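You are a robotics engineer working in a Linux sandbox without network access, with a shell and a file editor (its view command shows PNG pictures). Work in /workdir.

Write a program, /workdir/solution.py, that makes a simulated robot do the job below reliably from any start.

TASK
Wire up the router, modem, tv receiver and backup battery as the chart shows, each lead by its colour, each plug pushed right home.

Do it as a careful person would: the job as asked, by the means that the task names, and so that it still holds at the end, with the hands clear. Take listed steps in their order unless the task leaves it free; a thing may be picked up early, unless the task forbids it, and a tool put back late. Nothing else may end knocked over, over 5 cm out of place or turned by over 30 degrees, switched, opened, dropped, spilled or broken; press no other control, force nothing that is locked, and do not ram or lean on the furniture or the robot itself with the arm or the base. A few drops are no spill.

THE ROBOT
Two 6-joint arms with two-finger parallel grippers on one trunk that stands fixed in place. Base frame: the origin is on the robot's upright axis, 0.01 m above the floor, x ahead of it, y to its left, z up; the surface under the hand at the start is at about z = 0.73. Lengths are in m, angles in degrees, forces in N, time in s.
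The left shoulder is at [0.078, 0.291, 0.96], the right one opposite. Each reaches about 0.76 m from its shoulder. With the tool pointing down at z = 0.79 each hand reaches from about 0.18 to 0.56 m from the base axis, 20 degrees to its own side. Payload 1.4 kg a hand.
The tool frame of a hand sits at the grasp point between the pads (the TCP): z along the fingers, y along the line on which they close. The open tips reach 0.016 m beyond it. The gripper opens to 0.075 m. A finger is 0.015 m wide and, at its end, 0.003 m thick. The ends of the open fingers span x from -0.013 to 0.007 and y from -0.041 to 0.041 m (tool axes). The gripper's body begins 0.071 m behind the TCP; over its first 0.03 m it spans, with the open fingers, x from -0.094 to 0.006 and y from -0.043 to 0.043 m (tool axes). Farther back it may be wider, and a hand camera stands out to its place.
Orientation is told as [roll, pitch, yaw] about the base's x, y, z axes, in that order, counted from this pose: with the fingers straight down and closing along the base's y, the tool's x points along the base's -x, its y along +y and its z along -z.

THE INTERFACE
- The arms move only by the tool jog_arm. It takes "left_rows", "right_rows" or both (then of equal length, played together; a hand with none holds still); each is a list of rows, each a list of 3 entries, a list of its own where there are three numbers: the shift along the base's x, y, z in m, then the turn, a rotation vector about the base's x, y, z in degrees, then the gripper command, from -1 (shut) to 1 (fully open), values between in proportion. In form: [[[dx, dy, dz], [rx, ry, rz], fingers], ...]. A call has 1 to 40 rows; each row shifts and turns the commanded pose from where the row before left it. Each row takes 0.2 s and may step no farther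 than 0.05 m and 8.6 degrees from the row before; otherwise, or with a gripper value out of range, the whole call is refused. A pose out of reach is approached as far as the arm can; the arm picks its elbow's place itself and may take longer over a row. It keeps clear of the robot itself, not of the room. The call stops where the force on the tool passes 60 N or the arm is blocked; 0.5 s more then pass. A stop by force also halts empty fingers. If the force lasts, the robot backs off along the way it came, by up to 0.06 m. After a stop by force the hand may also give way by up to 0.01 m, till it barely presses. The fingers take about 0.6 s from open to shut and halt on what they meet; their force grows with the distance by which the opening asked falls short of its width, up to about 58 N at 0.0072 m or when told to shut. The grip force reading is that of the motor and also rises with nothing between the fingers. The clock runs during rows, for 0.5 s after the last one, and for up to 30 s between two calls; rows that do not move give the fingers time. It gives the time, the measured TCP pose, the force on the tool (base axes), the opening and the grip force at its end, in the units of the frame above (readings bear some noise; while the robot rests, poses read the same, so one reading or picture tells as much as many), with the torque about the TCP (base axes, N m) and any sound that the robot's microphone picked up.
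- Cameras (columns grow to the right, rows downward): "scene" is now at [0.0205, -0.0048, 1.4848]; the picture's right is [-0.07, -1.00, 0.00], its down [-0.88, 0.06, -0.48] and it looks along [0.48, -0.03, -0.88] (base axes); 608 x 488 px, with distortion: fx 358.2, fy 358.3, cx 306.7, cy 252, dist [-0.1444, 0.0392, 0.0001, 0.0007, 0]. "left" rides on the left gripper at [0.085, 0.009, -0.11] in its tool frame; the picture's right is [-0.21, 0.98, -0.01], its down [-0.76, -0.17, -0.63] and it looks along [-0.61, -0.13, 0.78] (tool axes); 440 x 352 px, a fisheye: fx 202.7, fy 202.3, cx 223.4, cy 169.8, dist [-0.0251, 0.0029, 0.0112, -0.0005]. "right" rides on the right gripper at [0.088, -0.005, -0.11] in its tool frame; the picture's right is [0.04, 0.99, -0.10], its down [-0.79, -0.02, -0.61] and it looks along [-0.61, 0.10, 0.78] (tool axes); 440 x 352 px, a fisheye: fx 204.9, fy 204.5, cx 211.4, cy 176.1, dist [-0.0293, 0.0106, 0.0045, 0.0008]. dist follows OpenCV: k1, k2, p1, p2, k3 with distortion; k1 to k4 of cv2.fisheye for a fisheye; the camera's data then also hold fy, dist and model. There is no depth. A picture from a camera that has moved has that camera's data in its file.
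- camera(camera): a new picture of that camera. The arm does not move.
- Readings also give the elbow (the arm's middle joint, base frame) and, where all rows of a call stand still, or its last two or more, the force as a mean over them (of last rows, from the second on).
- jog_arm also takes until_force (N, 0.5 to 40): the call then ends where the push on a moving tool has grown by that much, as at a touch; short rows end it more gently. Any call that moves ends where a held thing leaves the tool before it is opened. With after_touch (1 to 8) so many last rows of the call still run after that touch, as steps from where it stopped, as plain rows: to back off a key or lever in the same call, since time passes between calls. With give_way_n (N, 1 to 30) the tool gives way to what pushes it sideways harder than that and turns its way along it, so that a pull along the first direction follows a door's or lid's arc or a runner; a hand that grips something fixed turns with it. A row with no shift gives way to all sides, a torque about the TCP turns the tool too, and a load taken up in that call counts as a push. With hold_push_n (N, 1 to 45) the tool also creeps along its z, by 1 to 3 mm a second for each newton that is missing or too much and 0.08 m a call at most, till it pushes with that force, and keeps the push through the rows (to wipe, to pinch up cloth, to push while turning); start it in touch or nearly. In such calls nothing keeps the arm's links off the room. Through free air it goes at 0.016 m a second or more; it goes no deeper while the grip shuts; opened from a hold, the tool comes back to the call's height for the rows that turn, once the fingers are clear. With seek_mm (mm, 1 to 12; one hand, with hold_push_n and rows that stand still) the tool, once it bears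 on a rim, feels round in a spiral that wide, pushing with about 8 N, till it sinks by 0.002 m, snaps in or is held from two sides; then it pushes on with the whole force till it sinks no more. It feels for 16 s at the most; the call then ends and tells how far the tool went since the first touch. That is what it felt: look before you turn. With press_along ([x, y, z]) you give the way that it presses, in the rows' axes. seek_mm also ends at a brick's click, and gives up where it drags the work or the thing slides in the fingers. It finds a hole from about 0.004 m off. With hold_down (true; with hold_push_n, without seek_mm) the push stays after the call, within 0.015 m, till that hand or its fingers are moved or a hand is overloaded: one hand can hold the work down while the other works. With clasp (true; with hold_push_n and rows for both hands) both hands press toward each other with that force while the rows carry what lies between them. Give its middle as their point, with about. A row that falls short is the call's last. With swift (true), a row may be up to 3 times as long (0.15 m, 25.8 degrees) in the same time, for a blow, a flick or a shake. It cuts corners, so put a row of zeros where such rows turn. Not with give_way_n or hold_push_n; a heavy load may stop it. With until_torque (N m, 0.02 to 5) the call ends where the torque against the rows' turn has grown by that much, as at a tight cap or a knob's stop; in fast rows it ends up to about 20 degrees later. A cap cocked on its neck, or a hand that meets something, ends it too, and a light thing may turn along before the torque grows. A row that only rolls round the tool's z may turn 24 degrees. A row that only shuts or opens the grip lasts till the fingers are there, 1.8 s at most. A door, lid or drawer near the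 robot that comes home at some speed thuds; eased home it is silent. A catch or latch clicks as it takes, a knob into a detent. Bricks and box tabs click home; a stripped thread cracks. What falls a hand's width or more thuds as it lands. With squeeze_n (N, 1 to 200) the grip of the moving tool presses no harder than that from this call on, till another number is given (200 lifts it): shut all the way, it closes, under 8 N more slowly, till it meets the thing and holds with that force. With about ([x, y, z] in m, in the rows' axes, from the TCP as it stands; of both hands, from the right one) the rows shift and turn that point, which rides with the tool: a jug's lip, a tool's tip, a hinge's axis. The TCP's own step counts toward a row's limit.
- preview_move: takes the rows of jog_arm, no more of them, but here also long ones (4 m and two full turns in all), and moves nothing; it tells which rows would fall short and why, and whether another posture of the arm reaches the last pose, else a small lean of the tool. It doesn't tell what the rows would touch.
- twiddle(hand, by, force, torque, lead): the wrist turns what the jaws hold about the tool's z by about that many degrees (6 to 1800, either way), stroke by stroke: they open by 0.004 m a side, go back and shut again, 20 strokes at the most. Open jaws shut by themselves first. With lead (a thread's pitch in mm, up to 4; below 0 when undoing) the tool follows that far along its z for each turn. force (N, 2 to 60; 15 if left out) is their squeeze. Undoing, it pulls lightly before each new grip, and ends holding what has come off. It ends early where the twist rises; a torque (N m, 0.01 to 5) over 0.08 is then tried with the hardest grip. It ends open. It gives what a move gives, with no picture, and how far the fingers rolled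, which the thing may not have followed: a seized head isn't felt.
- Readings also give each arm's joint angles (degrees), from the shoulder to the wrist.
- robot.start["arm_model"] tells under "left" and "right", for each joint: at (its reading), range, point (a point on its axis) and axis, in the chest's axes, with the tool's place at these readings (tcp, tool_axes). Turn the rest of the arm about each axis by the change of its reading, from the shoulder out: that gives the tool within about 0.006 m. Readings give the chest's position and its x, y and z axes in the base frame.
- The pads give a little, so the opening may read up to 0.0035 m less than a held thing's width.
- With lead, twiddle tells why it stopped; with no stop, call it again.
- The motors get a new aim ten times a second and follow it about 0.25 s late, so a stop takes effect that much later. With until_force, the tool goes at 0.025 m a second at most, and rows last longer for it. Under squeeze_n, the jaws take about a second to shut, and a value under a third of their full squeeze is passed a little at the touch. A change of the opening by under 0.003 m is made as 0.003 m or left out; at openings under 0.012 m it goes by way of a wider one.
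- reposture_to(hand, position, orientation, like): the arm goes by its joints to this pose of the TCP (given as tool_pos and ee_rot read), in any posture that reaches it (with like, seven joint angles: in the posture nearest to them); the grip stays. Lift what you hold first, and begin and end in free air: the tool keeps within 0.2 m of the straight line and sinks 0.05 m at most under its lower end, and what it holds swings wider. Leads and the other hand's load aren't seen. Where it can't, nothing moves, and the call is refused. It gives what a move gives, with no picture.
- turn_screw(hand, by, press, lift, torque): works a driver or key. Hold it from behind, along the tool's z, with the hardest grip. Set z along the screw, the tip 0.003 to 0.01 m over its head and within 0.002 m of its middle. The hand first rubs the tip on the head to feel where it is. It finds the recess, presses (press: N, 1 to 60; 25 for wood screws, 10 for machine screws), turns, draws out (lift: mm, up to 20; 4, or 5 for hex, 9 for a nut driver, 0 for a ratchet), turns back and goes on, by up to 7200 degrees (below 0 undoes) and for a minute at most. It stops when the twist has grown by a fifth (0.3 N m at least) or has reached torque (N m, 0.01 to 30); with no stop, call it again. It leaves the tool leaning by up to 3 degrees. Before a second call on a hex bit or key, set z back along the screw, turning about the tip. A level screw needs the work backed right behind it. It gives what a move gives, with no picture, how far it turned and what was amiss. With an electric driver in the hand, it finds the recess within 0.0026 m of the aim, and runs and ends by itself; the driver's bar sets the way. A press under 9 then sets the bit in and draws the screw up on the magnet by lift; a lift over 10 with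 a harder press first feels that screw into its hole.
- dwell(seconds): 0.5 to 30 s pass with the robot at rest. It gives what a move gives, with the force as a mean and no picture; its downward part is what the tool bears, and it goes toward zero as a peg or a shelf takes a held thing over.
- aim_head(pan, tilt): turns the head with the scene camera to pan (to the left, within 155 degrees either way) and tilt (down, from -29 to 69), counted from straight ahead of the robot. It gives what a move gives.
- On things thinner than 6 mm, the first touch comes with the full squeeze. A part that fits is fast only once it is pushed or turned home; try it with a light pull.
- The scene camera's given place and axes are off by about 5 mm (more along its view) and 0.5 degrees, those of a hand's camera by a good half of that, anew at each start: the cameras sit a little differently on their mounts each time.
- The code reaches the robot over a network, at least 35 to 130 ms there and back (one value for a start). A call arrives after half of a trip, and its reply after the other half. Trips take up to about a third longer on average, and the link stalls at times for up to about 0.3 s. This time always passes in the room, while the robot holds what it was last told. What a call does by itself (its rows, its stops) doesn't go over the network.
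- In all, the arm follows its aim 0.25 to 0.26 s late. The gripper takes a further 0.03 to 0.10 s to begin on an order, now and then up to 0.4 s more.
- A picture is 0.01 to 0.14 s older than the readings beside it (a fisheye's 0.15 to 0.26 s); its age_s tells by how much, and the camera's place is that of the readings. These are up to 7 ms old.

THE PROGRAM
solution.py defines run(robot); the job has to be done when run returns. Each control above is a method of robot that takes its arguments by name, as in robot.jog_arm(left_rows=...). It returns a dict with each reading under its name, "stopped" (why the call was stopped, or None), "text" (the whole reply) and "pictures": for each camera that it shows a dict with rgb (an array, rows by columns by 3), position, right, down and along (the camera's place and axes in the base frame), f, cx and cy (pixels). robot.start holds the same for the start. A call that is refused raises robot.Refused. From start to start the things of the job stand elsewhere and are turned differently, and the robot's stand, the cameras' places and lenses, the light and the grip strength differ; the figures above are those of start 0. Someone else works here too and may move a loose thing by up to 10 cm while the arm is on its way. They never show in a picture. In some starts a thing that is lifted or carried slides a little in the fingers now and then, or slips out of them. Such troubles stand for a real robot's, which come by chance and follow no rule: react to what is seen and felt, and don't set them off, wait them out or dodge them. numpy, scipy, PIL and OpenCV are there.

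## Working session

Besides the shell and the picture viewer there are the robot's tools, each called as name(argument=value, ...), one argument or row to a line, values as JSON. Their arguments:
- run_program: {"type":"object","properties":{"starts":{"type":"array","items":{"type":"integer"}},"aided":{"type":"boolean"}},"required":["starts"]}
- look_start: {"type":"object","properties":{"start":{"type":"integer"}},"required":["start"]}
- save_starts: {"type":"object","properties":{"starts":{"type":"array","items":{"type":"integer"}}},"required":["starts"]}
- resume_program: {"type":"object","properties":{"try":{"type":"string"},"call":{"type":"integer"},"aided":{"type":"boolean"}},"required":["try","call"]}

Start 0 reads:
clock: 0.0
left_tool_pos: [0.2977, 0.1482, 0.9699]
left_ee_rot: [-0.8, 0.1, -0.1]
left_ft_force: [0.4, 0.4, -0.4]
left_ft_torque: [0.0, -0.01, 0.0]
left_grip_width: 0.075
left_finger_force: 0.1
left_joint angles: [27.9, 10.2, 0.0, 95.8, 73.7, 89.2, 27.8]
left_elbow: [0.119, 0.269, 1.22]
right_tool_pos: [0.297, -0.1569, 1.0141]
right_ee_rot: [-0.4, -0.8, 0.1]
right_ft_force: [0.0, -0.3, 0.1]
right_ft_torque: [-0.01, -0.02, 0.01]
right_grip_width: 0.075
right_finger_force: 0.0
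right_joint angles: [27.4, 9.4, 0.0, 86.5, 83.6, 90.7, 27.2]
right_elbow: [0.1159, -0.271, 1.2201]
chest position: [-0.0001, 0.0001, 0.9598]
chest axes: [[1.0, 0.0, 0.0], [0.0, 1.0, 0.0], [0.0, 0.0, 1.0]]
head pan, tilt: [-4.1, 61.5]
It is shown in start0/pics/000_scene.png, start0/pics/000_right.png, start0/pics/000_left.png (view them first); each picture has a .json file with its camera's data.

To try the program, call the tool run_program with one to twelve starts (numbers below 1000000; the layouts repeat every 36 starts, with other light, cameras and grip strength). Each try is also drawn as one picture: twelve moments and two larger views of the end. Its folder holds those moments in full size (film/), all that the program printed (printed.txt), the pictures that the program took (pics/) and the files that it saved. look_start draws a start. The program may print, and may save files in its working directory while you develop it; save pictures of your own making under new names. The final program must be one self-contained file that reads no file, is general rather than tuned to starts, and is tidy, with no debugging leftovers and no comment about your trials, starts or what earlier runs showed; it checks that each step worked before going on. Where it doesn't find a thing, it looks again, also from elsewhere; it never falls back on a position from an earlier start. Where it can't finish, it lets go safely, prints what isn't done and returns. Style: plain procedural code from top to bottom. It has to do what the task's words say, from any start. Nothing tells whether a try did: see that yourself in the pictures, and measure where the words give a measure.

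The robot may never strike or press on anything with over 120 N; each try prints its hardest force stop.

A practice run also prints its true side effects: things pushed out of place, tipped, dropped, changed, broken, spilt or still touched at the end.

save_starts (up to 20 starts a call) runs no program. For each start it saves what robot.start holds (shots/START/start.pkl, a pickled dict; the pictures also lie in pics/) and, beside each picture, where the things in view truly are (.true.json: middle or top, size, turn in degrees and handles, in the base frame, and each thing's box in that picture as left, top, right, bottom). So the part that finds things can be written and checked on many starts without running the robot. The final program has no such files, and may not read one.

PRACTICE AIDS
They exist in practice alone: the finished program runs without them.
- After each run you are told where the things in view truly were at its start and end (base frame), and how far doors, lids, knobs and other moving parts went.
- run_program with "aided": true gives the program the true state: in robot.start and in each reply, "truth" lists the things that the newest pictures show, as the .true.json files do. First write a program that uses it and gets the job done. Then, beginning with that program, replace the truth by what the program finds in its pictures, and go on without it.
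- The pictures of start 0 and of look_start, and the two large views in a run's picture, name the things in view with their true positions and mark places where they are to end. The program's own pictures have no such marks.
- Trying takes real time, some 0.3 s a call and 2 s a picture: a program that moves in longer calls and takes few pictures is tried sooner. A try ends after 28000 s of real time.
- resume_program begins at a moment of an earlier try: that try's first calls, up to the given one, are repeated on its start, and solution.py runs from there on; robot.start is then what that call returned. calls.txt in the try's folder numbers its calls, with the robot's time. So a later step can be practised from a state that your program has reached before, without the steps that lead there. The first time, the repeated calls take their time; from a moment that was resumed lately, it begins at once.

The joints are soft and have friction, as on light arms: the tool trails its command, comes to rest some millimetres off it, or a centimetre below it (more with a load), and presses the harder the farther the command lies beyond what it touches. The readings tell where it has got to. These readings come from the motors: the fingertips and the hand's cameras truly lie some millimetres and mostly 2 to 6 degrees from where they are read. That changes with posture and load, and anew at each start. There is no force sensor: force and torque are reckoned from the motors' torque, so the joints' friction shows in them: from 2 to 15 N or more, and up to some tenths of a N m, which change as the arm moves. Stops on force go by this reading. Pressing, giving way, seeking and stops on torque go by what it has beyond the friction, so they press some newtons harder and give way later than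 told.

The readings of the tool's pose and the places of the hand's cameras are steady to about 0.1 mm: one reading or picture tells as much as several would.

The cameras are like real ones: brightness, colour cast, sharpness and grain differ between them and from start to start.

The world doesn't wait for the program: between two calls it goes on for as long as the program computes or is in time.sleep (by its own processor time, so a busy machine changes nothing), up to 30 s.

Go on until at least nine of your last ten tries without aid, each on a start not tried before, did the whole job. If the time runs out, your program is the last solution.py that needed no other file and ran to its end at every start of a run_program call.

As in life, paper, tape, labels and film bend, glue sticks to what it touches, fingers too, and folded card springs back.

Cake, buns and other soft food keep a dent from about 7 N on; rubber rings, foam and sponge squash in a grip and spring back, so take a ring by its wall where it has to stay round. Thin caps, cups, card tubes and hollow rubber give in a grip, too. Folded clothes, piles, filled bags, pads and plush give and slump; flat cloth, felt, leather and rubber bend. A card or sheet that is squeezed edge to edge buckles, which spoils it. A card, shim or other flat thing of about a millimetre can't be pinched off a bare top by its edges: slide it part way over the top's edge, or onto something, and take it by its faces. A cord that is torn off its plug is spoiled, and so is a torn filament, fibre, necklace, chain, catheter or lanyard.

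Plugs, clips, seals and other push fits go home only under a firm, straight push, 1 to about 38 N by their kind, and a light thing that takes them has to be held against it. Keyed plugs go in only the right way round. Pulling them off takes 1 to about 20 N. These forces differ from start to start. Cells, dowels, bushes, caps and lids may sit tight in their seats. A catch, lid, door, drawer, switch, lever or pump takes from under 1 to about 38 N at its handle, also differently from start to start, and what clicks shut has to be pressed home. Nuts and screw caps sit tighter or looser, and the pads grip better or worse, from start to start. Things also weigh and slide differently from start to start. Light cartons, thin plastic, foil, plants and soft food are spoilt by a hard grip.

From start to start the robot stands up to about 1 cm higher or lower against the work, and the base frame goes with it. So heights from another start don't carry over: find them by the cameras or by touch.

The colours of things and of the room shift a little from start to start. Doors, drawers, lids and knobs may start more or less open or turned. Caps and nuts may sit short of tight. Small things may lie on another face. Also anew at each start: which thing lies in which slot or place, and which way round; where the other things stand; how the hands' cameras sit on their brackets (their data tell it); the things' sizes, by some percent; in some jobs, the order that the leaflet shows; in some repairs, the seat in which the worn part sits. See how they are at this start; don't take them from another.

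```bash
cd /workdir; ls -laR . | head -50; cat start0/pics/*.json; nproc; free -g; python3 -V
```

```text
.:
total 16
drwxr-xr-x  4 agent agent 4096 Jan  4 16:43 .
drwxr-xr-x 22 root  root  4096 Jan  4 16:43 ..
drwxr-xr-x  2 agent agent 4096 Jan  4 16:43 pics
drwxr-xr-x  3 agent agent 4096 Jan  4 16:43 start0

./pics:
total 8
drwxr-xr-x 2 agent agent 4096 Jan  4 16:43 .
drwxr-xr-x 4 agent agent 4096 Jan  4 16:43 ..

./start0:
total 12
drwxr-xr-x 3 agent agent 4096 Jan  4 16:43 .
drwxr-xr-x 4 agent agent 4096 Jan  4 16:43 ..
drwxr-xr-x 2 agent agent 4096 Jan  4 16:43 pics

./start0/pics:
total 880
drwxr-xr-x 2 agent agent   4096 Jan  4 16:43 .
drwxr-xr-x 3 agent agent   4096 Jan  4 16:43 ..
-rw-r--r-- 1 agent agent    276 Jan  1  1970 000_left.json
-rw-r--r-- 1 agent agent 230422 Jan  1  1970 000_left.png
-rw-r--r-- 1 agent agent    274 Jan  1  1970 000_right.json
-rw-r--r-- 1 agent agent 232756 Jan  1  1970 000_right.png
-rw-r--r-- 1 agent agent    277 Jan  1  1970 000_scene.json
-rw-r--r-- 1 agent agent 410664 Jan  1  1970 000_scene.png
{"position": [0.2132, 0.1591, 1.0794], "right": [0.2137, 0.9768, -0.0067], "down": [0.7603, -0.1621, 0.629], "along": [0.6134, -0.1395, -0.7773], "f": 202.7, "cx": 223.4, "cy": 169.8, "fy": 202.3, "dist": [-0.0251, 0.0029, 0.0112, -0.0005], "model": "fisheye", "age_s": 0.192}{"position": [0.2084, -0.1613, 1.1234], "right": [-0.0485, 0.9949, 0.088], "down": [0.7812, -0.0171, 0.624], "along": [0.6223, 0.0991, -0.7765], "f": 204.9, "cx": 211.4, "cy": 176.1, "fy": 204.5, "dist": [-0.0293, 0.0106, 0.0045, 0.0008], "model": "fisheye", "age_s": 0.247}{"position": [0.0205, -0.0048, 1.4848], "right": [-0.0712, -0.9975, 0.0], "down": [-0.8765, 0.0625, -0.4773], "along": [0.4761, -0.034, -0.8787], "f": 358.2, "cx": 306.7, "cy": 252.0, "fy": 358.3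, "dist": [-0.1444, 0.0392, 0.0001, 0.0007, 0], "model": "radial", "age_s": 0.032}2
               total        used        free      shared  buff/cache   available
Mem:               3           0           3           0           0           3
Swap:              0           0           0
Python 3.13.15
```

View /workdir/start0/pics/000_scene.png

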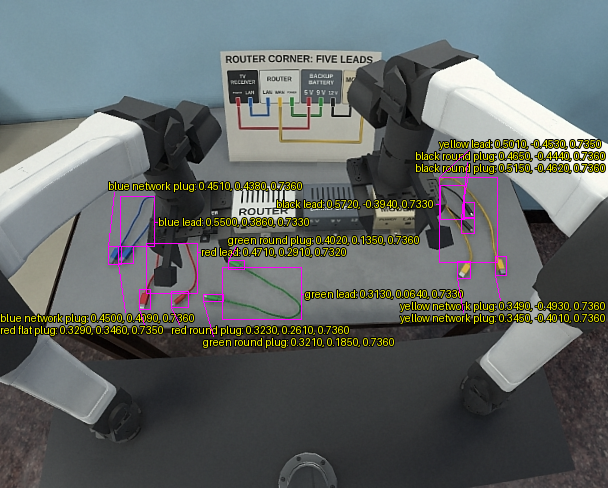

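View /workdir/start0/pics/000_left.png

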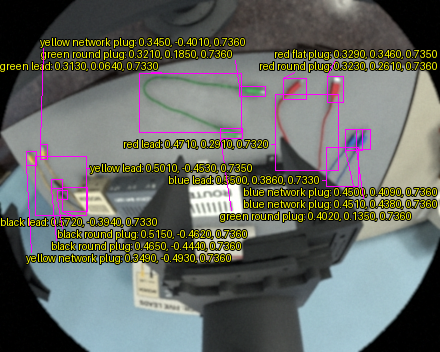

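View /workdir/start0/pics/000_right.png

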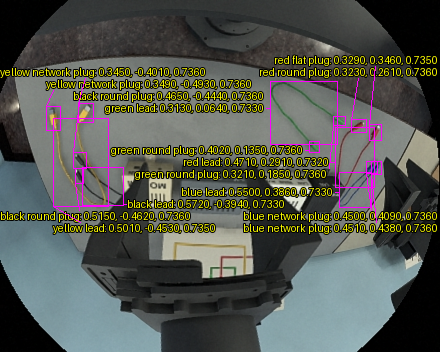

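save_starts(
  starts=[0,1,2,3,4,5,6,7,8,9,10,11,12,13,14,15,16,17,18,19],
)

```text
shots/0: start.pkl, pics/000_scene.true.json, pics/000_right.true.json, pics/000_left.true.json
shots/1: start.pkl, pics/000_scene.true.json, pics/000_right.true.json, pics/000_left.true.json
shots/2: start.pkl, pics/000_scene.true.json, pics/000_right.true.json, pics/000_left.true.json
shots/3: start.pkl, pics/000_scene.true.json, pics/000_right.true.json, pics/000_left.true.json
shots/4: start.pkl, pics/000_scene.true.json, pics/000_right.true.json, pics/000_left.true.json
shots/5: start.pkl, pics/000_scene.true.json, pics/000_right.true.json, pics/000_left.true.json
shots/6: start.pkl, pics/000_scene.true.json, pics/000_right.true.json, pics/000_left.true.json
shots/7: start.pkl, pics/000_scene.true.json, pics/000_right.true.json, pics/000_left.true.json
shots/8: start.pkl, pics/000_scene.true.json, pics/000_right.true.json, pics/000_left.true.json
shots/9: start.pkl, pics/000_scene.true.json, pics/000_right.true.json, pics/000_left.true.json
shots/10: start.pkl, pics/000_scene.true.json, pics/000_right.true.json, pics/000_left.true.json
shots/11: start.pkl, pics/000_scene.true.json, pics/000_right.true.json, pics/000_left.true.json
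shots/12: start.pkl, pics/000_scene.true.json, pics/000_right.true.json, pics/000_left.true.json
shots/13: start.pkl, pics/000_scene.true.json, pics/000_right.true.json, pics/000_left.true.json
shots/14: start.pkl, pics/000_scene.true.json, pics/000_right.true.json, pics/000_left.true.json
shots/15: start.pkl, pics/000_scene.true.json, pics/000_right.true.json, pics/000_left.true.json
shots/16: start.pkl, pics/000_scene.true.json, pics/000_right.true.json, pics/000_left.true.json
shots/17: start.pkl, pics/000_scene.true.json, pics/000_right.true.json, pics/000_left.true.json
shots/18: start.pkl, pics/000_scene.true.json, pics/000_right.true.json, pics/000_left.true.json
shots/19: start.pkl, pics/000_scene.true.json, pics/000_right.true.json, pics/000_left.true.json
```

```bash
cd /workdir; ls -R shots | head -30; cat shots/0/pics/*scene.true.json; pip list 2>/dev/null
```

```text
shots:
0
1
10
11
12
13
14
15
16
17
18
19
2
3
4
5
6
7
8
9

shots/0:
pics
start.pkl

shots/0/pics:
000_left.json
000_left.png
000_left.true.json
{"time_s": 0.0, "things": [{"name": "blue lead", "centre": [0.55, 0.386, 0.733], "corners": [[0.615, 0.353, 0.732], [0.621, 0.385, 0.732], [0.472, 0.43, 0.736], [0.47, 0.398, 0.736]], "top_z": 0.736, "box": [120, 196, 154, 246]}, {"name": "blue network plug", "centre": [0.45, 0.409, 0.736], "size": [0.014, 0.012, 0.05], "yaw": 61.0, "tilt": 90, "foot_top_z": [0.73, 0.742], "box": [118, 246, 133, 263]}, {"name": "blue network plug", "centre": [0.451, 0.438, 0.736], "size": [0.014, 0.012, 0.05], "yaw": 70.0, "tilt": 90, "foot_top_z": [0.73, 0.742], "box": [108, 246, 121, 264]}, {"name": "red lead", "centre": [0.471, 0.291, 0.732], "corners": [[0.34, 0.242, 0.736], [0.588, 0.279, 0.732], [0.589, 0.313, 0.732], [0.35, 0.343, 0.735]], "top_z": 0.736, "box":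 [146, 243, 197, 293]}, {"name": "red round plug", "centre": [0.323, 0.261, 0.736], "size": [0.012, 0.012, 0.046], "yaw": 41.0, "tilt": 90, "foot_top_z": [0.73, 0.743], "box": [171, 291, 188, 307]}, {"name": "red flat plug", "centre": [0.329, 0.346, 0.735], "size": [0.016, 0.01, 0.046], "yaw": 81.0, "tilt": 90, "foot_top_z": [0.73, 0.74], "box": [139, 289, 150, 309]}, {"name": "green lead", "centre": [0.313, 0.064, 0.733], "corners": [[0.29, -0.008, 0.732], [0.391, 0.118, 0.736], [0.315, 0.165, 0.736], [0.265, 0.013, 0.732]], "top_z": 0.736, "box": [222, 267, 301, 319]}, {"name": "green round plug", "centre": [0.321, 0.185, 0.736], "size": [0.012, 0.012, 0.046], "yaw": -17.0, "tilt": 90, "foot_top_z": [0.73, 0.742], "box": [203, 294, 223, 301]}, {"name": "green round plug", "centre": [0.402, 0.135, 0.736], "size": [0.012, 0.012, 0.046], "yaw": -33.0, "tilt": 90, "foot_top_z": [0.73, 0.742], "box": [228, 260, 244, 269]}, {"name": "black lead", "centre": [0.572, -0.394, 0.733], "corners": [[0.535, -0.457, 0.736], [0.627, -0.356, 0.732], [0.604, -0.333, 0.732], [0.484, -0.434, 0.736]], "top_z": 0.736, "box": [440, 185, 464, 219]}, {"name": "black round plug", "centre": [0.515, -0.462, 0.736], "size": [0.012, 0.012, 0.046], "yaw": 103.0, "tilt": 90, "foot_top_z": [0.73, 0.743], "box": [463, 202, 474, 217]}, {"name": "black round plug", "centre": [0.465, -0.444, 0.736], "size": [0.012, 0.012, 0.046], "yaw": 119.0, "tilt": 90, "foot_top_z": [0.73, 0.742], "box": [461, 218, 474, 233]}, {"name": "yellow lead", "centre": [0.501, -0.453, 0.735], "corners": [[0.371, -0.493, 0.736], [0.615, -0.458, 0.732], [0.613, -0.411, 0.735], [0.361, -0.417, 0.736]], "top_z": 0.74, "box": [439, 177, 497, 262]}, {"name": "yellow network plug", "centre": [0.349, -0.493, 0.736], "size": [0.014, 0.012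, 0.05], "yaw": 90.0, "tilt": 90, "foot_top_z": [0.73, 0.742], "box": [495, 256, 506, 275]}, {"name": "yellow network plug", "centre": [0.345, -0.401, 0.736], "size": [0.014, 0.012, 0.05], "yaw": 46.0, "tilt": 90, "foot_top_z": [0.73, 0.742], "box": [457, 261, 470, 278]}]}
```

```bash
cd /workdir; ls shots/0/pics; python3 -c "
import pickle,numpy as np
d=pickle.load(open('shots/0/start.pkl','rb'))
for k,v in d.items():
    if k=='pictures':
        for c,p in v.items(): print(c,{a:(b if a!='rgb' else b.shape) for a,b in p.items()})
    else: print(k,':',v)
import cv2,scipy;print(cv2.__version__,scipy.__version__,np.__version__)
"
python3 -c "import torch" ; python3 -c "import sklearn"; python3 -c "import matplotlib"; python3 -c "import mujoco"; python3 -c "import numba"; which gcc g++ cc clang
python3 - <<E
from PIL import Image
for n,rng in enumerate([range(0,6),range(6,12),range(12,18)]):
    W=Image.new('RGB',(608*3,488*2))
    for i,s in enumerate(rng):
        W.paste(Image.open(f'/workdir/shots/{s}/pics/000_scene.png'),(608*(i%3),488*(i//3)))
    W.save(f'/tmp/m{n}.png')
E
```

```text
000_left.json
000_left.png
000_left.true.json
000_right.json
000_right.png
000_right.true.json
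000_scene.json
000_scene.png
000_scene.true.json
stopped : None
text : clock: 0.0
left_tool_pos: [0.2977, 0.1482, 0.9699]
left_ee_rot: [-0.8, 0.1, -0.1]
left_ft_force: [0.4, 0.4, -0.4]
left_ft_torque: [0.0, -0.01, 0.0]
left_grip_width: 0.075
left_finger_force: 0.1
left_joint angles: [27.9, 10.2, 0.0, 95.8, 73.7, 89.2, 27.8]
left_elbow: [0.119, 0.269, 1.22]
right_tool_pos: [0.297, -0.1569, 1.0141]
right_ee_rot: [-0.4, -0.8, 0.1]
right_ft_force: [0.0, -0.3, 0.1]
right_ft_torque: [-0.01, -0.02, 0.01]
right_grip_width: 0.075
right_finger_force: 0.0
right_joint angles: [27.4, 9.4, 0.0, 86.5, 83.6, 90.7, 27.2]
right_elbow: [0.1159, -0.271, 1.2201]
chest position: [-0.0001, 0.0001, 0.9598]
chest axes: [[1.0, 0.0, 0.0], [0.0, 1.0, 0.0], [0.0, 0.0, 1.0]]
head pan, tilt: [-4.1, 61.5]
clock : 0.0
left_tool_pos : [0.2977, 0.1482, 0.9699]
left_ee_rot : [-0.8, 0.1, -0.1]
left_ft_force : [0.4, 0.4, -0.4]
left_ft_torque : [0.0, -0.01, 0.0]
left_grip_width : 0.075
left_finger_force : 0.1
left_joint angles : [27.9, 10.2, 0.0, 95.8, 73.7, 89.2, 27.8]
left_elbow : [0.119, 0.269, 1.22]
right_tool_pos : [0.297, -0.1569, 1.0141]
right_ee_rot : [-0.4, -0.8, 0.1]
right_ft_force : [0.0, -0.3, 0.1]
right_ft_torque : [-0.01, -0.02, 0.01]
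right_grip_width : 0.075
right_finger_force : 0.0
right_joint angles : [27.4, 9.4, 0.0, 86.5, 83.6, 90.7, 27.2]
right_elbow : [0.1159, -0.271, 1.2201]
chest position : [-0.0001, 0.0001, 0.9598]
chest axes : [[1.0, 0.0, 0.0], [0.0, 1.0, 0.0], [0.0, 0.0, 1.0]]
head pan, tilt : [-4.1, 61.5]
scene {'position': array([ 0.0205, -0.0048,  1.4848]), 'right': array([-0.0712, -0.9975,  0.    ]), 'down': array([-0.8765,  0.0625, -0.4773]), 'along': array([ 0.4761, -0.034 , -0.8787]), 'f': 358.2, 'cx': 306.7, 'cy': 252.0, 'fy': 358.3, 'dist': array([-1.444e-01,  3.920e-02,  1.000e-04,  7.000e-04,  0.000e+00]), 'model': 'radial', 'age_s': 0.032, 'rgb': (488, 608, 3)}
right {'position': array([ 0.2084, -0.1613,  1.1234]), 'right': array([-0.0485,  0.9949,  0.088 ]), 'down': array([ 0.7812, -0.0171,  0.624 ]), 'along': array([ 0.6223,  0.0991, -0.7765]), 'f': 204.9, 'cx': 211.4, 'cy': 176.1, 'fy': 204.5, 'dist': array([-0.0293,  0.0106,  0.0045,  0.0008]), 'model': 'fisheye', 'age_s': 0.247, 'rgb': (352, 440, 3)}
left {'position': array([0.2132, 0.1591, 1.0794]), 'right': array([ 0.2137,  0.9768, -0.0067]), 'down': array([ 0.7603, -0.1621,  0.629 ]), 'along': array([ 0.6134, -0.1395, -0.7773]), 'f': 202.7, 'cx': 223.4, 'cy': 169.8, 'fy': 202.3, 'dist': array([-0.0251,  0.0029,  0.0112, -0.0005]), 'model': 'fisheye', 'age_s': 0.192, 'rgb': (352, 440, 3)}
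arm_model : {'left': {'at': [27.93, 10.22, 0.0, 95.79, 73.73, 89.23, 27.82], 'range': [[-148.0, 173.0], [-88.0, 118.0], [0.0, 0.0], [2.0, 175.0], [-88.0, 88.0], [2.0, 178.0], [-118.0, 118.0]], 'point': [[0.06, 0.3, -0.0409], [0.0777, 0.2906, 0.0], [0.0777, 0.2906, 0.0], [0.119, 0.2687, 0.2598], [0.3417, 0.1506, 0.2499], [0.377, 0.132, 0.1761], [0.342, 0.15, 0.1406]], 'axis': [[0.0, 0.0, -1.0], [0.4683, 0.8836, 0.0], [0.0, 0.0, 0.0], [0.4683, 0.8836, 0.0], [0.4683, 0.8836, 0.0], [0.8836, -0.4683, 0.0046], [0.0022, 0.014, 0.9999]], 'slides': [False, False, False, False, False, False, False], 'tcp': [0.2977, 0.1483, 0.0097], 'tool_axes': [[-1.0, 0.0019, 0.0022], [0.0019, 0.9999, -0.014], [-0.0022, -0.014, -0.9999]]}, 'right': {'at': [27.37, 9.41, 0.0, 86.5, 83.57, 90.68, 27.23], 'range': [[-148.0, 173.0], [-88.0, 118.0], [0.0, 0.0], [2.0, 175.0], [-88.0, 88.0], [2.0, 178.0], [-118.0, 118.0]], 'point': [[0.06, -0.3, -0.0409], [0.0777, -0.2908, 0.0], [0.0777, -0.2908, 0.0], [0.1161, -0.2709, 0.2604], [0.338, -0.1561, 0.2949], [0.3737, -0.1376, 0.2212], [0.3391, -0.156, 0.1856]], 'axis': [[0.0, 0.0, 1.0], [-0.4597, 0.8881, 0.0], [0.0, 0.0, 0.0], [-0.4597, 0.8881, 0.0], [-0.4597, 0.8881, 0.0], [-0.888, -0.4597, -0.0089], [0.0134, -0.0064, -0.9999]], 'slides': [False, False, False, False, False, False, False], 'tcp': [0.2968, -0.157, 0.054], 'tool_axes': [[-0.9999, -0.0025, -0.0133], [-0.0024, 1.0, -0.0065], [0.0134, -0.0064, -0.9999]]}}
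4.12.0 1.16.1 2.3.5Traceback (most recent call last):
  File "<string>", line 1, in <module>
    import torch
ModuleNotFoundError: No module named 'torch'
Traceback (most recent call last):
  File "<string>", line 1, in <module>
    import sklearn
ModuleNotFoundError: No module named 'sklearn'
Traceback (most recent call last):
  File "<string>", line 1, in <module>
    import matplotlib
ModuleNotFoundError: No module named 'matplotlib'
Traceback (most recent call last):
  File "<string>", line 1, in <module>
    import numba
ModuleNotFoundError: No module named 'numba'
which: no gcc in (/usr/local/sbin:/usr/local/bin:/usr/sbin:/usr/bin:/sbin:/bin)
which: no g++ in (/usr/local/sbin:/usr/local/bin:/usr/sbin:/usr/bin:/sbin:/bin)
which: no cc in (/usr/local/sbin:/usr/local/bin:/usr/sbin:/usr/bin:/sbin:/bin)
which: no clang in (/usr/local/sbin:/usr/local/bin:/usr/sbin:/usr/bin:/sbin:/bin)
```

View /tmp/m0.png

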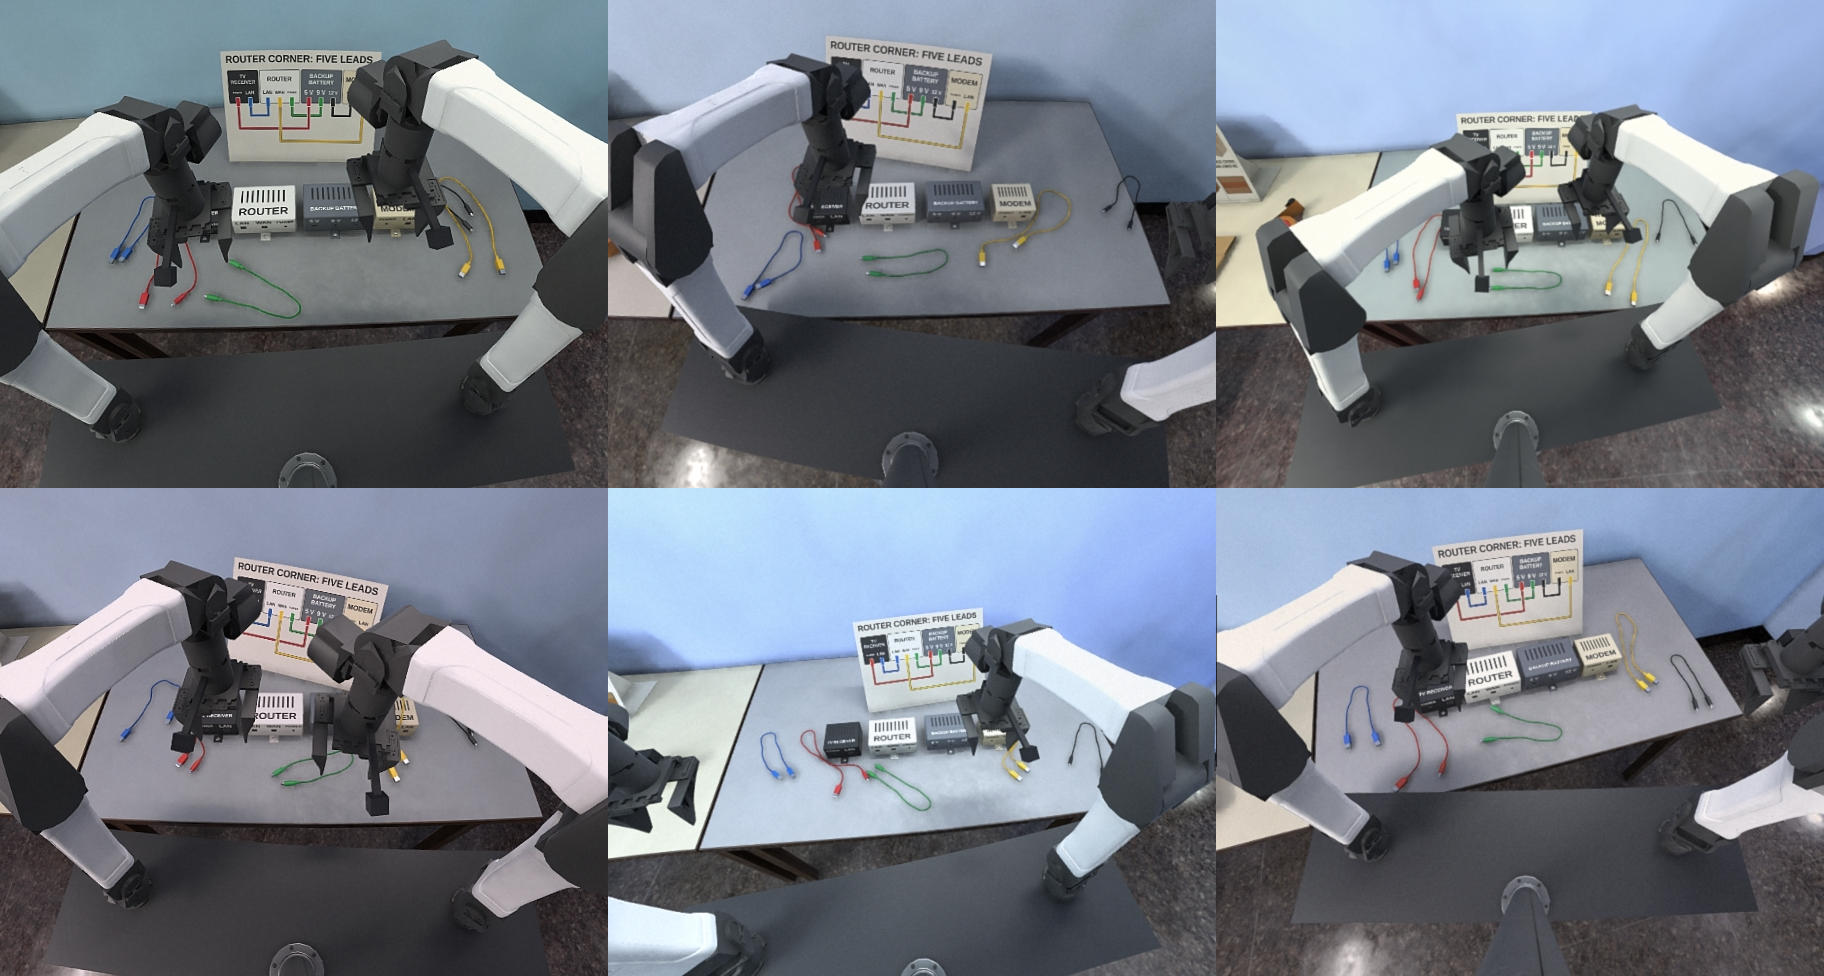

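View /tmp/m1.png

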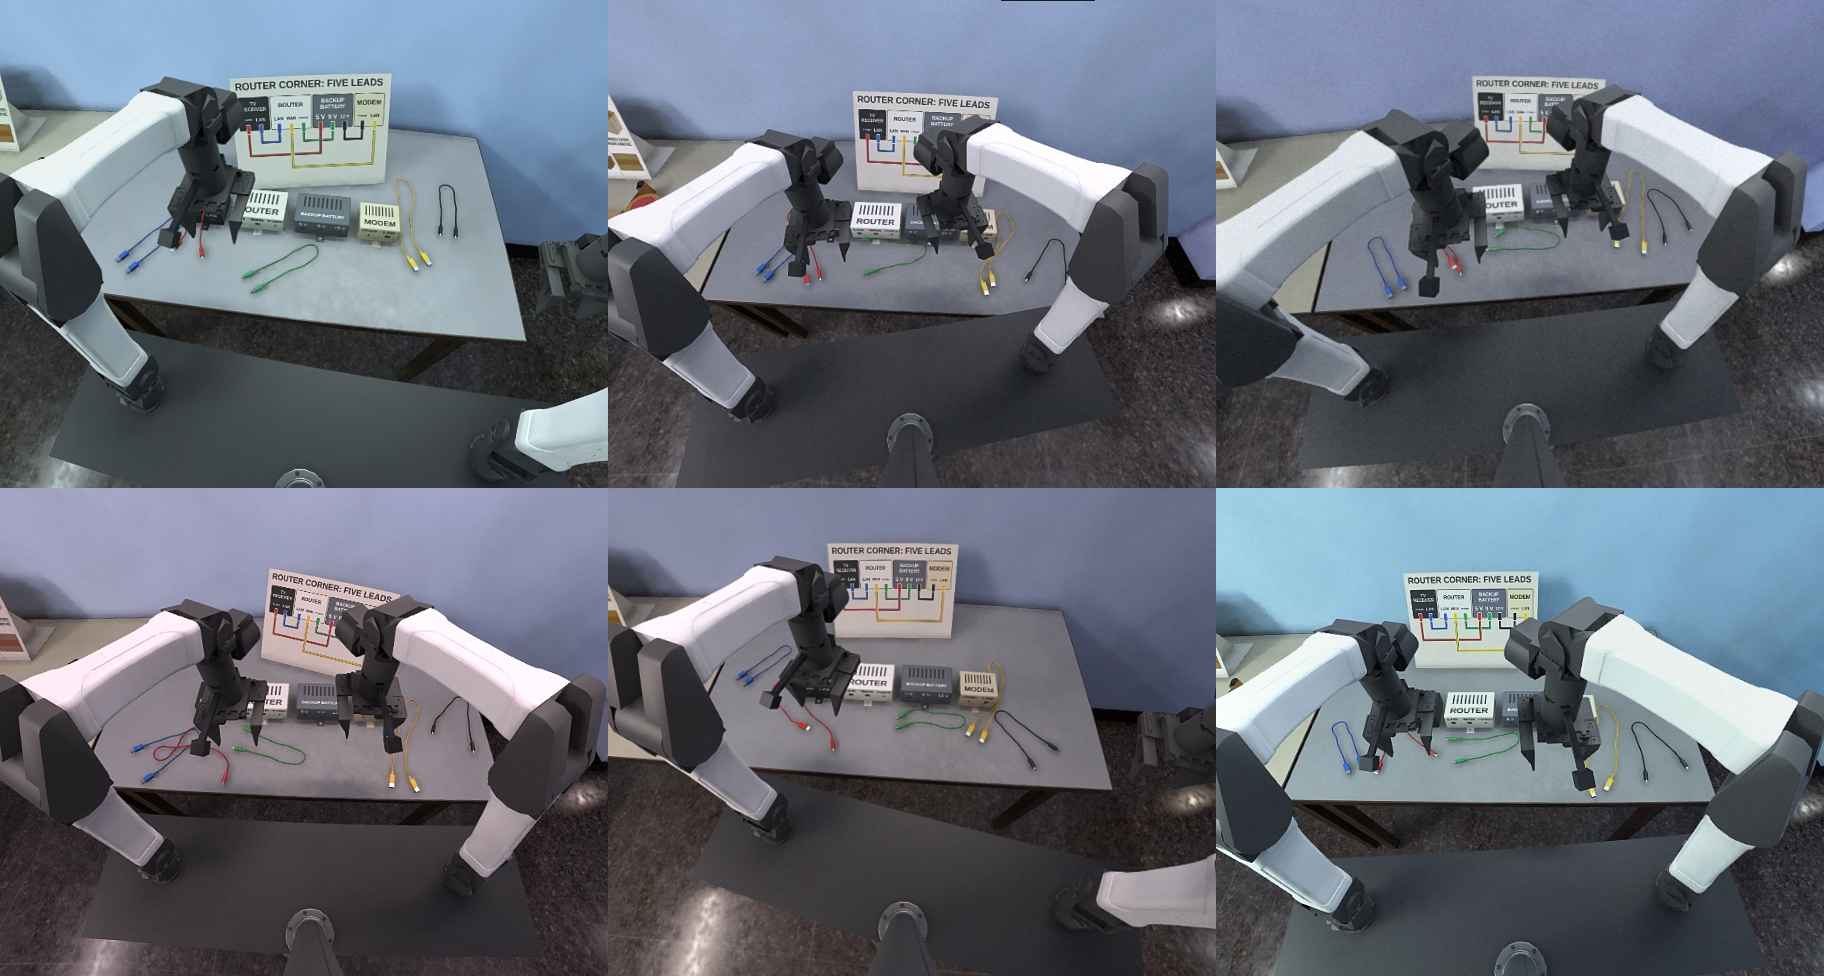

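```bash
cd /workdir; python3 - <<E
import json,glob,pickle
for s in range(20):
    names={}
    for c in ['scene','left','right']:
        for t in json.load(open(f'shots/{s}/pics/000_{c}.true.json'))['things']:
            names[(t['name'],tuple(t['centre']) if 'centre' in t else None)]=t
    d=pickle.load(open(f'shots/{s}/start.pkl','rb'))
    print('---',s,d['left_tool_pos'],d['left_ee_rot'],d['right_tool_pos'],d['right_ee_rot'],d['head pan, tilt'],[ (round(p['f']),p['rgb'].shape) for p in d['pictures'].values()])
    for k,t in names.items():
        if 'lead' in k[0]: continue
        if s<6 or 'plug' not in k[0]: print('  ',{a:b for a,b in t.items() if a!='box'})
from PIL import Image
im=Image.open('shots/6/pics/000_scene.png').crop((200,60,480,300)).resize((1400,1200),Image.BICUBIC); im.save('/tmp/z.png')
E
```

```text
--- 0 [0.2977, 0.1482, 0.9699] [-0.8, 0.1, -0.1] [0.297, -0.1569, 1.0141] [-0.4, -0.8, 0.1] [-4.1, 61.5] [(358, (488, 608, 3)), (205, (352, 440, 3)), (203, (352, 440, 3))]
   {'name': 'blue network plug', 'centre': [0.45, 0.409, 0.736], 'size': [0.014, 0.012, 0.05], 'yaw': 61.0, 'tilt': 90, 'foot_top_z': [0.73, 0.742]}
   {'name': 'blue network plug', 'centre': [0.451, 0.438, 0.736], 'size': [0.014, 0.012, 0.05], 'yaw': 70.0, 'tilt': 90, 'foot_top_z': [0.73, 0.742]}
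   {'name': 'red round plug', 'centre': [0.323, 0.261, 0.736], 'size': [0.012, 0.012, 0.046], 'yaw': 41.0, 'tilt': 90, 'foot_top_z': [0.73, 0.743]}
   {'name': 'red flat plug', 'centre': [0.329, 0.346, 0.735], 'size': [0.016, 0.01, 0.046], 'yaw': 81.0, 'tilt': 90, 'foot_top_z': [0.73, 0.74]}
   {'name': 'green round plug', 'centre': [0.321, 0.185, 0.736], 'size': [0.012, 0.012, 0.046], 'yaw': -17.0, 'tilt': 90, 'foot_top_z': [0.73, 0.742]}
   {'name': 'green round plug', 'centre': [0.402, 0.135, 0.736], 'size': [0.012, 0.012, 0.046], 'yaw': -33.0, 'tilt': 90, 'foot_top_z': [0.73, 0.742]}
   {'name': 'black round plug', 'centre': [0.515, -0.462, 0.736], 'size': [0.012, 0.012, 0.046], 'yaw': 103.0, 'tilt': 90, 'foot_top_z': [0.73, 0.743]}
   {'name': 'black round plug', 'centre': [0.465, -0.444, 0.736], 'size': [0.012, 0.012, 0.046], 'yaw': 119.0, 'tilt': 90, 'foot_top_z': [0.73, 0.742]}
   {'name': 'yellow network plug', 'centre': [0.349, -0.493, 0.736], 'size': [0.014, 0.012, 0.05], 'yaw': 90.0, 'tilt': 90, 'foot_top_z': [0.73, 0.742]}
   {'name': 'yellow network plug', 'centre': [0.345, -0.401, 0.736], 'size': [0.014, 0.012, 0.05], 'yaw': 46.0, 'tilt': 90, 'foot_top_z': [0.73, 0.742]}
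--- 1 [0.3428, 0.1898, 0.9678] [1.0, 1.2, -0.1] [0.2773, -0.4387, 0.9882] [-1.0, 0.7, -0.2] [7.7, 61.5] [(342, (488, 608, 3)), (196, (352, 440, 3)), (206, (352, 440, 3))]
   {'name': 'blue network plug', 'centre': [0.254, 0.39, 0.736], 'size': [0.013, 0.011, 0.046], 'yaw': 38.0, 'tilt': 90, 'foot_top_z': [0.73, 0.741]}
   {'name': 'blue network plug', 'centre': [0.228, 0.423, 0.736], 'size': [0.013, 0.011, 0.046], 'yaw': 73.0, 'tilt': 90, 'foot_top_z': [0.73, 0.741]}
   {'name': 'red round plug', 'centre': [0.407, 0.293, 0.736], 'size': [0.011, 0.011, 0.042], 'yaw': 154.0, 'tilt': 90, 'foot_top_z': [0.73, 0.741]}
   {'name': 'red flat plug', 'centre': [0.37, 0.292, 0.735], 'size': [0.015, 0.009, 0.042], 'yaw': 117.0, 'tilt': 90, 'foot_top_z': [0.73, 0.74]}
   {'name': 'green round plug', 'centre': [0.316, 0.134, 0.736], 'size': [0.011, 0.011, 0.042], 'yaw': 0.0, 'tilt': 90, 'foot_top_z': [0.73, 0.742]}
   {'name': 'green round plug', 'centre': [0.354, 0.159, 0.736], 'size': [0.011, 0.011, 0.042], 'yaw': 10.0, 'tilt': 90, 'foot_top_z': [0.73, 0.741]}
   {'name': 'black round plug', 'centre': [0.541, -0.511, 0.736], 'size': [0.011, 0.011, 0.042], 'yaw': 66.0, 'tilt': 90, 'foot_top_z': [0.729, 0.742]}
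   {'name': 'black round plug', 'centre': [0.586, -0.455, 0.736], 'size': [0.011, 0.011, 0.042], 'yaw': 41.0, 'tilt': 90, 'foot_top_z': [0.729, 0.742]}
   {'name': 'yellow network plug', 'centre': [0.449, -0.21, 0.736], 'size': [0.013, 0.011, 0.046], 'yaw': 46.0, 'tilt': 90, 'foot_top_z': [0.73, 0.741]}
   {'name': 'yellow network plug', 'centre': [0.39, -0.115, 0.736], 'size': [0.013, 0.011, 0.046], 'yaw': 94.0, 'tilt': 90, 'foot_top_z': [0.73, 0.741]}
--- 2 [0.271, 0.0049, 0.9874] [-1.3, 0.3, -0.3] [0.3176, -0.234, 0.985] [0.6, -0.3, -0.1] [-9.6, 60.4] [(267, (488, 608, 3)), (205, (352, 440, 3)), (196, (352, 440, 3))]
   {'name': 'blue network plug', 'centre': [0.464, 0.296, 0.751], 'size': [0.015, 0.013, 0.051], 'yaw': 89.0, 'tilt': 90, 'foot_top_z': [0.745, 0.757]}
   {'name': 'blue network plug', 'centre': [0.443, 0.324, 0.751], 'size': [0.015, 0.013, 0.051], 'yaw': 95.0, 'tilt': 90, 'foot_top_z': [0.745, 0.757]}
   {'name': 'red round plug', 'centre': [0.328, 0.219, 0.751], 'size': [0.013, 0.013, 0.047], 'yaw': 65.0, 'tilt': 90, 'foot_top_z': [0.745, 0.757]}
   {'name': 'red flat plug', 'centre': [0.365, 0.231, 0.75], 'size': [0.017, 0.01, 0.047], 'yaw': 96.0, 'tilt': 90, 'foot_top_z': [0.745, 0.755]}
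   {'name': 'green round plug', 'centre': [0.314, -0.003, 0.751], 'size': [0.013, 0.013, 0.047], 'yaw': -9.0, 'tilt': 90, 'foot_top_z': [0.745, 0.757]}
   {'name': 'green round plug', 'centre': [0.371, -0.015, 0.751], 'size': [0.013, 0.013, 0.047], 'yaw': -11.0, 'tilt': 90, 'foot_top_z': [0.745, 0.757]}
   {'name': 'black round plug', 'centre': [0.367, -0.669, 0.751], 'size': [0.013, 0.013, 0.047], 'yaw': 85.0, 'tilt': 90, 'foot_top_z': [0.745, 0.757]}
   {'name': 'black round plug', 'centre': [0.401, -0.552, 0.751], 'size': [0.013, 0.013, 0.047], 'yaw': 53.0, 'tilt': 90, 'foot_top_z': [0.745, 0.757]}
   {'name': 'yellow network plug', 'centre': [0.216, -0.388, 0.751], 'size': [0.015, 0.013, 0.051], 'yaw': 65.0, 'tilt': 90, 'foot_top_z': [0.745, 0.757]}
   {'name': 'yellow network plug', 'centre': [0.259, -0.326, 0.751], 'size': [0.015, 0.013, 0.051], 'yaw': 62.0, 'tilt': 90, 'foot_top_z': [0.745, 0.757]}
   {'name': 'wiring chart', 'centre': [0.707, -0.154, 0.875], 'size': [0.412, 0.189, 0.26], 'yaw': -97.0, 'tilt': 0, 'foot_top_z': [0.745, 1.005]}
--- 3 [0.3008, 0.1447, 1.017] [-0.9, -0.2, -0.2] [0.2574, -0.0784, 1.0112] [-0.2, 0.8, 0.7] [3.5, 58.3] [(327, (488, 608, 3)), (211, (352, 440, 3)), (194, (352, 440, 3))]
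   {'name': 'blue network plug', 'centre': [0.514, 0.384, 0.738], 'size': [0.014, 0.012, 0.05], 'yaw': 80.0, 'tilt': 88, 'foot_top_z': [0.731, 0.745]}
   {'name': 'blue network plug', 'centre': [0.449, 0.499, 0.738], 'size': [0.014, 0.012, 0.05], 'yaw': 68.0, 'tilt': 90, 'foot_top_z': [0.732, 0.744]}
   {'name': 'red round plug', 'centre': [0.368, 0.281, 0.738], 'size': [0.012, 0.012, 0.046], 'yaw': 64.0, 'tilt': 90, 'foot_top_z': [0.732, 0.744]}
   {'name': 'red flat plug', 'centre': [0.386, 0.317, 0.737], 'size': [0.016, 0.01, 0.046], 'yaw': 64.0, 'tilt': 90, 'foot_top_z': [0.732, 0.742]}
   {'name': 'green round plug', 'centre': [0.337, 0.038, 0.738], 'size': [0.012, 0.012, 0.046], 'yaw': 9.0, 'tilt': 90, 'foot_top_z': [0.731, 0.744]}
   {'name': 'green round plug', 'centre': [0.366, 0.069, 0.738], 'size': [0.012, 0.012, 0.046], 'yaw': 39.0, 'tilt': 90, 'foot_top_z': [0.731, 0.744]}
   {'name': 'black round plug', 'centre': [0.524, -0.456, 0.738], 'size': [0.012, 0.012, 0.046], 'yaw': 96.0, 'tilt': 90, 'foot_top_z': [0.731, 0.744]}
   {'name': 'black round plug', 'centre': [0.489, -0.455, 0.738], 'size': [0.012, 0.012, 0.046], 'yaw': 119.0, 'tilt': 90, 'foot_top_z': [0.732, 0.744]}
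   {'name': 'yellow network plug', 'centre': [0.427, -0.247, 0.738], 'size': [0.014, 0.012, 0.05], 'yaw': 119.0, 'tilt': 89, 'foot_top_z': [0.731, 0.744]}
   {'name': 'yellow network plug', 'centre': [0.378, -0.22, 0.738], 'size': [0.014, 0.012, 0.05], 'yaw': 112.0, 'tilt': 90, 'foot_top_z': [0.732, 0.744]}
--- 4 [0.2863, 0.4223, 0.9805] [0.5, 0.9, 0.1] [0.3229, -0.2245, 0.9839] [0.8, 0.0, 0.1] [-11.9, 52.2] [(288, (488, 608, 3)), (206, (352, 440, 3)), (222, (352, 440, 3))]
   {'name': 'blue network plug', 'centre': [0.494, 0.29, 0.752], 'size': [0.013, 0.011, 0.046], 'yaw': 121.0, 'tilt': 90, 'foot_top_z': [0.747, 0.758]}
   {'name': 'blue network plug', 'centre': [0.494, 0.333, 0.752], 'size': [0.013, 0.011, 0.046], 'yaw': 136.0, 'tilt': 90, 'foot_top_z': [0.747, 0.758]}
   {'name': 'red round plug', 'centre': [0.441, 0.074, 0.752], 'size': [0.011, 0.011, 0.043], 'yaw': 112.0, 'tilt': 90, 'foot_top_z': [0.747, 0.758]}
   {'name': 'red flat plug', 'centre': [0.412, 0.153, 0.751], 'size': [0.015, 0.009, 0.042], 'yaw': 65.0, 'tilt': 90, 'foot_top_z': [0.747, 0.756]}
   {'name': 'green round plug', 'centre': [0.441, 0.055, 0.752], 'size': [0.011, 0.011, 0.043], 'yaw': -45.0, 'tilt': 90, 'foot_top_z': [0.747, 0.758]}
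   {'name': 'green round plug', 'centre': [0.458, 0.03, 0.752], 'size': [0.011, 0.011, 0.043], 'yaw': -43.0, 'tilt': 90, 'foot_top_z': [0.747, 0.758]}
   {'name': 'black round plug', 'centre': [0.303, -0.609, 0.752], 'size': [0.011, 0.011, 0.043], 'yaw': 60.0, 'tilt': 90, 'foot_top_z': [0.747, 0.758]}
   {'name': 'black round plug', 'centre': [0.36, -0.532, 0.752], 'size': [0.011, 0.011, 0.043], 'yaw': 49.0, 'tilt': 90, 'foot_top_z': [0.747, 0.758]}
   {'name': 'yellow network plug', 'centre': [0.373, -0.38, 0.752], 'size': [0.013, 0.011, 0.046], 'yaw': 121.0, 'tilt': 90, 'foot_top_z': [0.747, 0.758]}
   {'name': 'yellow network plug', 'centre': [0.352, -0.346, 0.752], 'size': [0.013, 0.011, 0.046], 'yaw': 121.0, 'tilt': 90, 'foot_top_z': [0.747, 0.758]}
--- 5 [0.2973, 0.1537, 0.9821] [-0.2, -0.7, -0.1] [0.2642, -0.4574, 1.0148] [-0.9, 0.4, -0.4] [-1.2, 65.4] [(299, (488, 608, 3)), (195, (352, 440, 3)), (217, (352, 440, 3))]
   {'name': 'blue network plug', 'centre': [0.339, 0.397, 0.747], 'size': [0.015, 0.013, 0.052], 'yaw': 118.0, 'tilt': 90, 'foot_top_z': [0.741, 0.754]}
   {'name': 'blue network plug', 'centre': [0.335, 0.477, 0.747], 'size': [0.015, 0.013, 0.052], 'yaw': 109.0, 'tilt': 90, 'foot_top_z': [0.741, 0.754]}
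   {'name': 'red round plug', 'centre': [0.251, 0.206, 0.747], 'size': [0.013, 0.013, 0.048], 'yaw': 77.0, 'tilt': 90, 'foot_top_z': [0.74, 0.754]}
   {'name': 'red flat plug', 'centre': [0.214, 0.308, 0.746], 'size': [0.017, 0.011, 0.048], 'yaw': 49.0, 'tilt': 90, 'foot_top_z': [0.741, 0.751]}
   {'name': 'green round plug', 'centre': [0.328, 0.089, 0.747], 'size': [0.013, 0.013, 0.048], 'yaw': 7.0, 'tilt': 90, 'foot_top_z': [0.741, 0.754]}
   {'name': 'green round plug', 'centre': [0.42, 0.072, 0.747], 'size': [0.013, 0.013, 0.048], 'yaw': -29.0, 'tilt': 90, 'foot_top_z': [0.741, 0.754]}
   {'name': 'black round plug', 'centre': [0.436, -0.542, 0.747], 'size': [0.013, 0.013, 0.048], 'yaw': 100.0, 'tilt': 90, 'foot_top_z': [0.741, 0.754]}
   {'name': 'black round plug', 'centre': [0.425, -0.498, 0.747], 'size': [0.013, 0.013, 0.048], 'yaw': 89.0, 'tilt': 90, 'foot_top_z': [0.741, 0.754]}
   {'name': 'yellow network plug', 'centre': [0.516, -0.384, 0.747], 'size': [0.015, 0.013, 0.052], 'yaw': 133.0, 'tilt': 90, 'foot_top_z': [0.741, 0.754]}
   {'name': 'yellow network plug', 'centre': [0.489, -0.355, 0.747], 'size': [0.015, 0.013, 0.052], 'yaw': 126.0, 'tilt': 90, 'foot_top_z': [0.741, 0.754]}
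--- 6 [0.3264, 0.2232, 1.0002] [-0.4, -0.5, -0.1] [0.2952, -0.4078, 0.9669] [-0.9, 0.9, -0.3] [10.2, 56.3] [(340, (488, 608, 3)), (219, (352, 440, 3)), (198, (352, 440, 3))]
--- 7 [0.3109, 0.1202, 0.9766] [-1.1, -0.4, -0.2] [0.2996, -0.1479, 0.9755] [0.8, -0.2, -0.2] [-8.6, 60.2] [(270, (488, 608, 3)), (212, (352, 440, 3)), (186, (352, 440, 3))]
--- 8 [0.2502, 0.1048, 1.0163] [1.0, 0.7, -0.2] [0.2984, -0.1497, 0.9888] [1.0, -0.6, -0.4] [-6.4, 61.8] [(287, (488, 608, 3)), (208, (352, 440, 3)), (193, (352, 440, 3))]
--- 9 [0.2938, 0.1568, 0.9805] [-0.9, -0.2, -0.2] [0.3202, -0.1029, 0.9808] [-0.3, -0.9, 0.1] [2.3, 60.1] [(291, (488, 608, 3)), (207, (352, 440, 3)), (204, (352, 440, 3))]
--- 10 [0.2958, 0.2659, 0.9874] [0.4, -0.8, 0.0] [0.3035, -0.3881, 0.9878] [-0.5, 0.7, -0.4] [14.6, 62.4] [(294, (488, 608, 3)), (224, (352, 440, 3)), (200, (352, 440, 3))]
--- 11 [0.341, 0.1996, 0.9764] [0.8, 0.1, -0.1] [0.2659, -0.0833, 1.028] [0.9, -1.8, 0.0] [-3.5, 57.7] [(301, (488, 608, 3)), (208, (352, 440, 3)), (201, (352, 440, 3))]
--- 12 [0.3008, 0.1437, 0.9711] [-0.9, -0.4, -0.3] [0.308, -0.1259, 0.9708] [0.9, -0.1, 0.2] [0.6, 61.9] [(301, (488, 608, 3)), (206, (352, 440, 3)), (205, (352, 440, 3))]
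--- 13 [0.346, 0.191, 0.9743] [-1.0, -0.6, -0.1] [0.3035, -0.1361, 0.9738] [1.0, -0.2, 0.2] [0.1, 57.7] [(304, (488, 608, 3)), (204, (352, 440, 3)), (213, (352, 440, 3))]
--- 14 [0.3298, 0.2182, 0.9843] [-0.3, -0.4, 0.1] [0.2683, -0.0475, 1.0082] [0.8, 0.0, 0.3] [3.0, 62.6] [(346, (488, 608, 3)), (199, (352, 440, 3)), (206, (352, 440, 3))]
--- 15 [0.3033, 0.1405, 0.9775] [-0.9, -0.3, 0.0] [0.3035, -0.1371, 1.004] [0.7, -0.1, 0.3] [-2.3, 60.2] [(325, (488, 608, 3)), (216, (352, 440, 3)), (219, (352, 440, 3))]
--- 16 [0.3296, 0.2642, 0.9687] [0.5, -1.3, 0.1] [0.2684, -0.0572, 0.9946] [-0.2, -0.7, 0.3] [5.9, 61.2] [(273, (488, 608, 3)), (215, (352, 440, 3)), (202, (352, 440, 3))]
--- 17 [0.3156, 0.1101, 0.982] [-0.9, -0.2, 0.0] [0.3076, -0.1459, 0.9858] [0.6, -2.1, -0.1] [-4.5, 62.4] [(333, (488, 608, 3)), (194, (352, 440, 3)), (198, (352, 440, 3))]
--- 18 [0.2703, 0.4486, 0.9859] [1.1, 0.9, 0.2] [0.3082, -0.1249, 0.9898] [0.9, 0.0, 0.2] [-1.9, 53.3] [(282, (488, 608, 3)), (198, (352, 440, 3)), (202, (352, 440, 3))]
--- 19 [0.3179, 0.2836, 0.9838] [-0.6, -0.5, -0.1] [0.3043, -0.3868, 0.9825] [-0.9, 1.0, -0.2] [16.1, 62.6] [(257, (488, 608, 3)), (220, (352, 440, 3)), (216, (352, 440, 3))]
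   {'name': 'wiring chart', 'centre': [0.683, 0.296, 0.87], 'size': [0.398, 0.182, 0.251], 'yaw': -84.0, 'tilt': 0, 'foot_top_z': [0.744, 0.996]}
```

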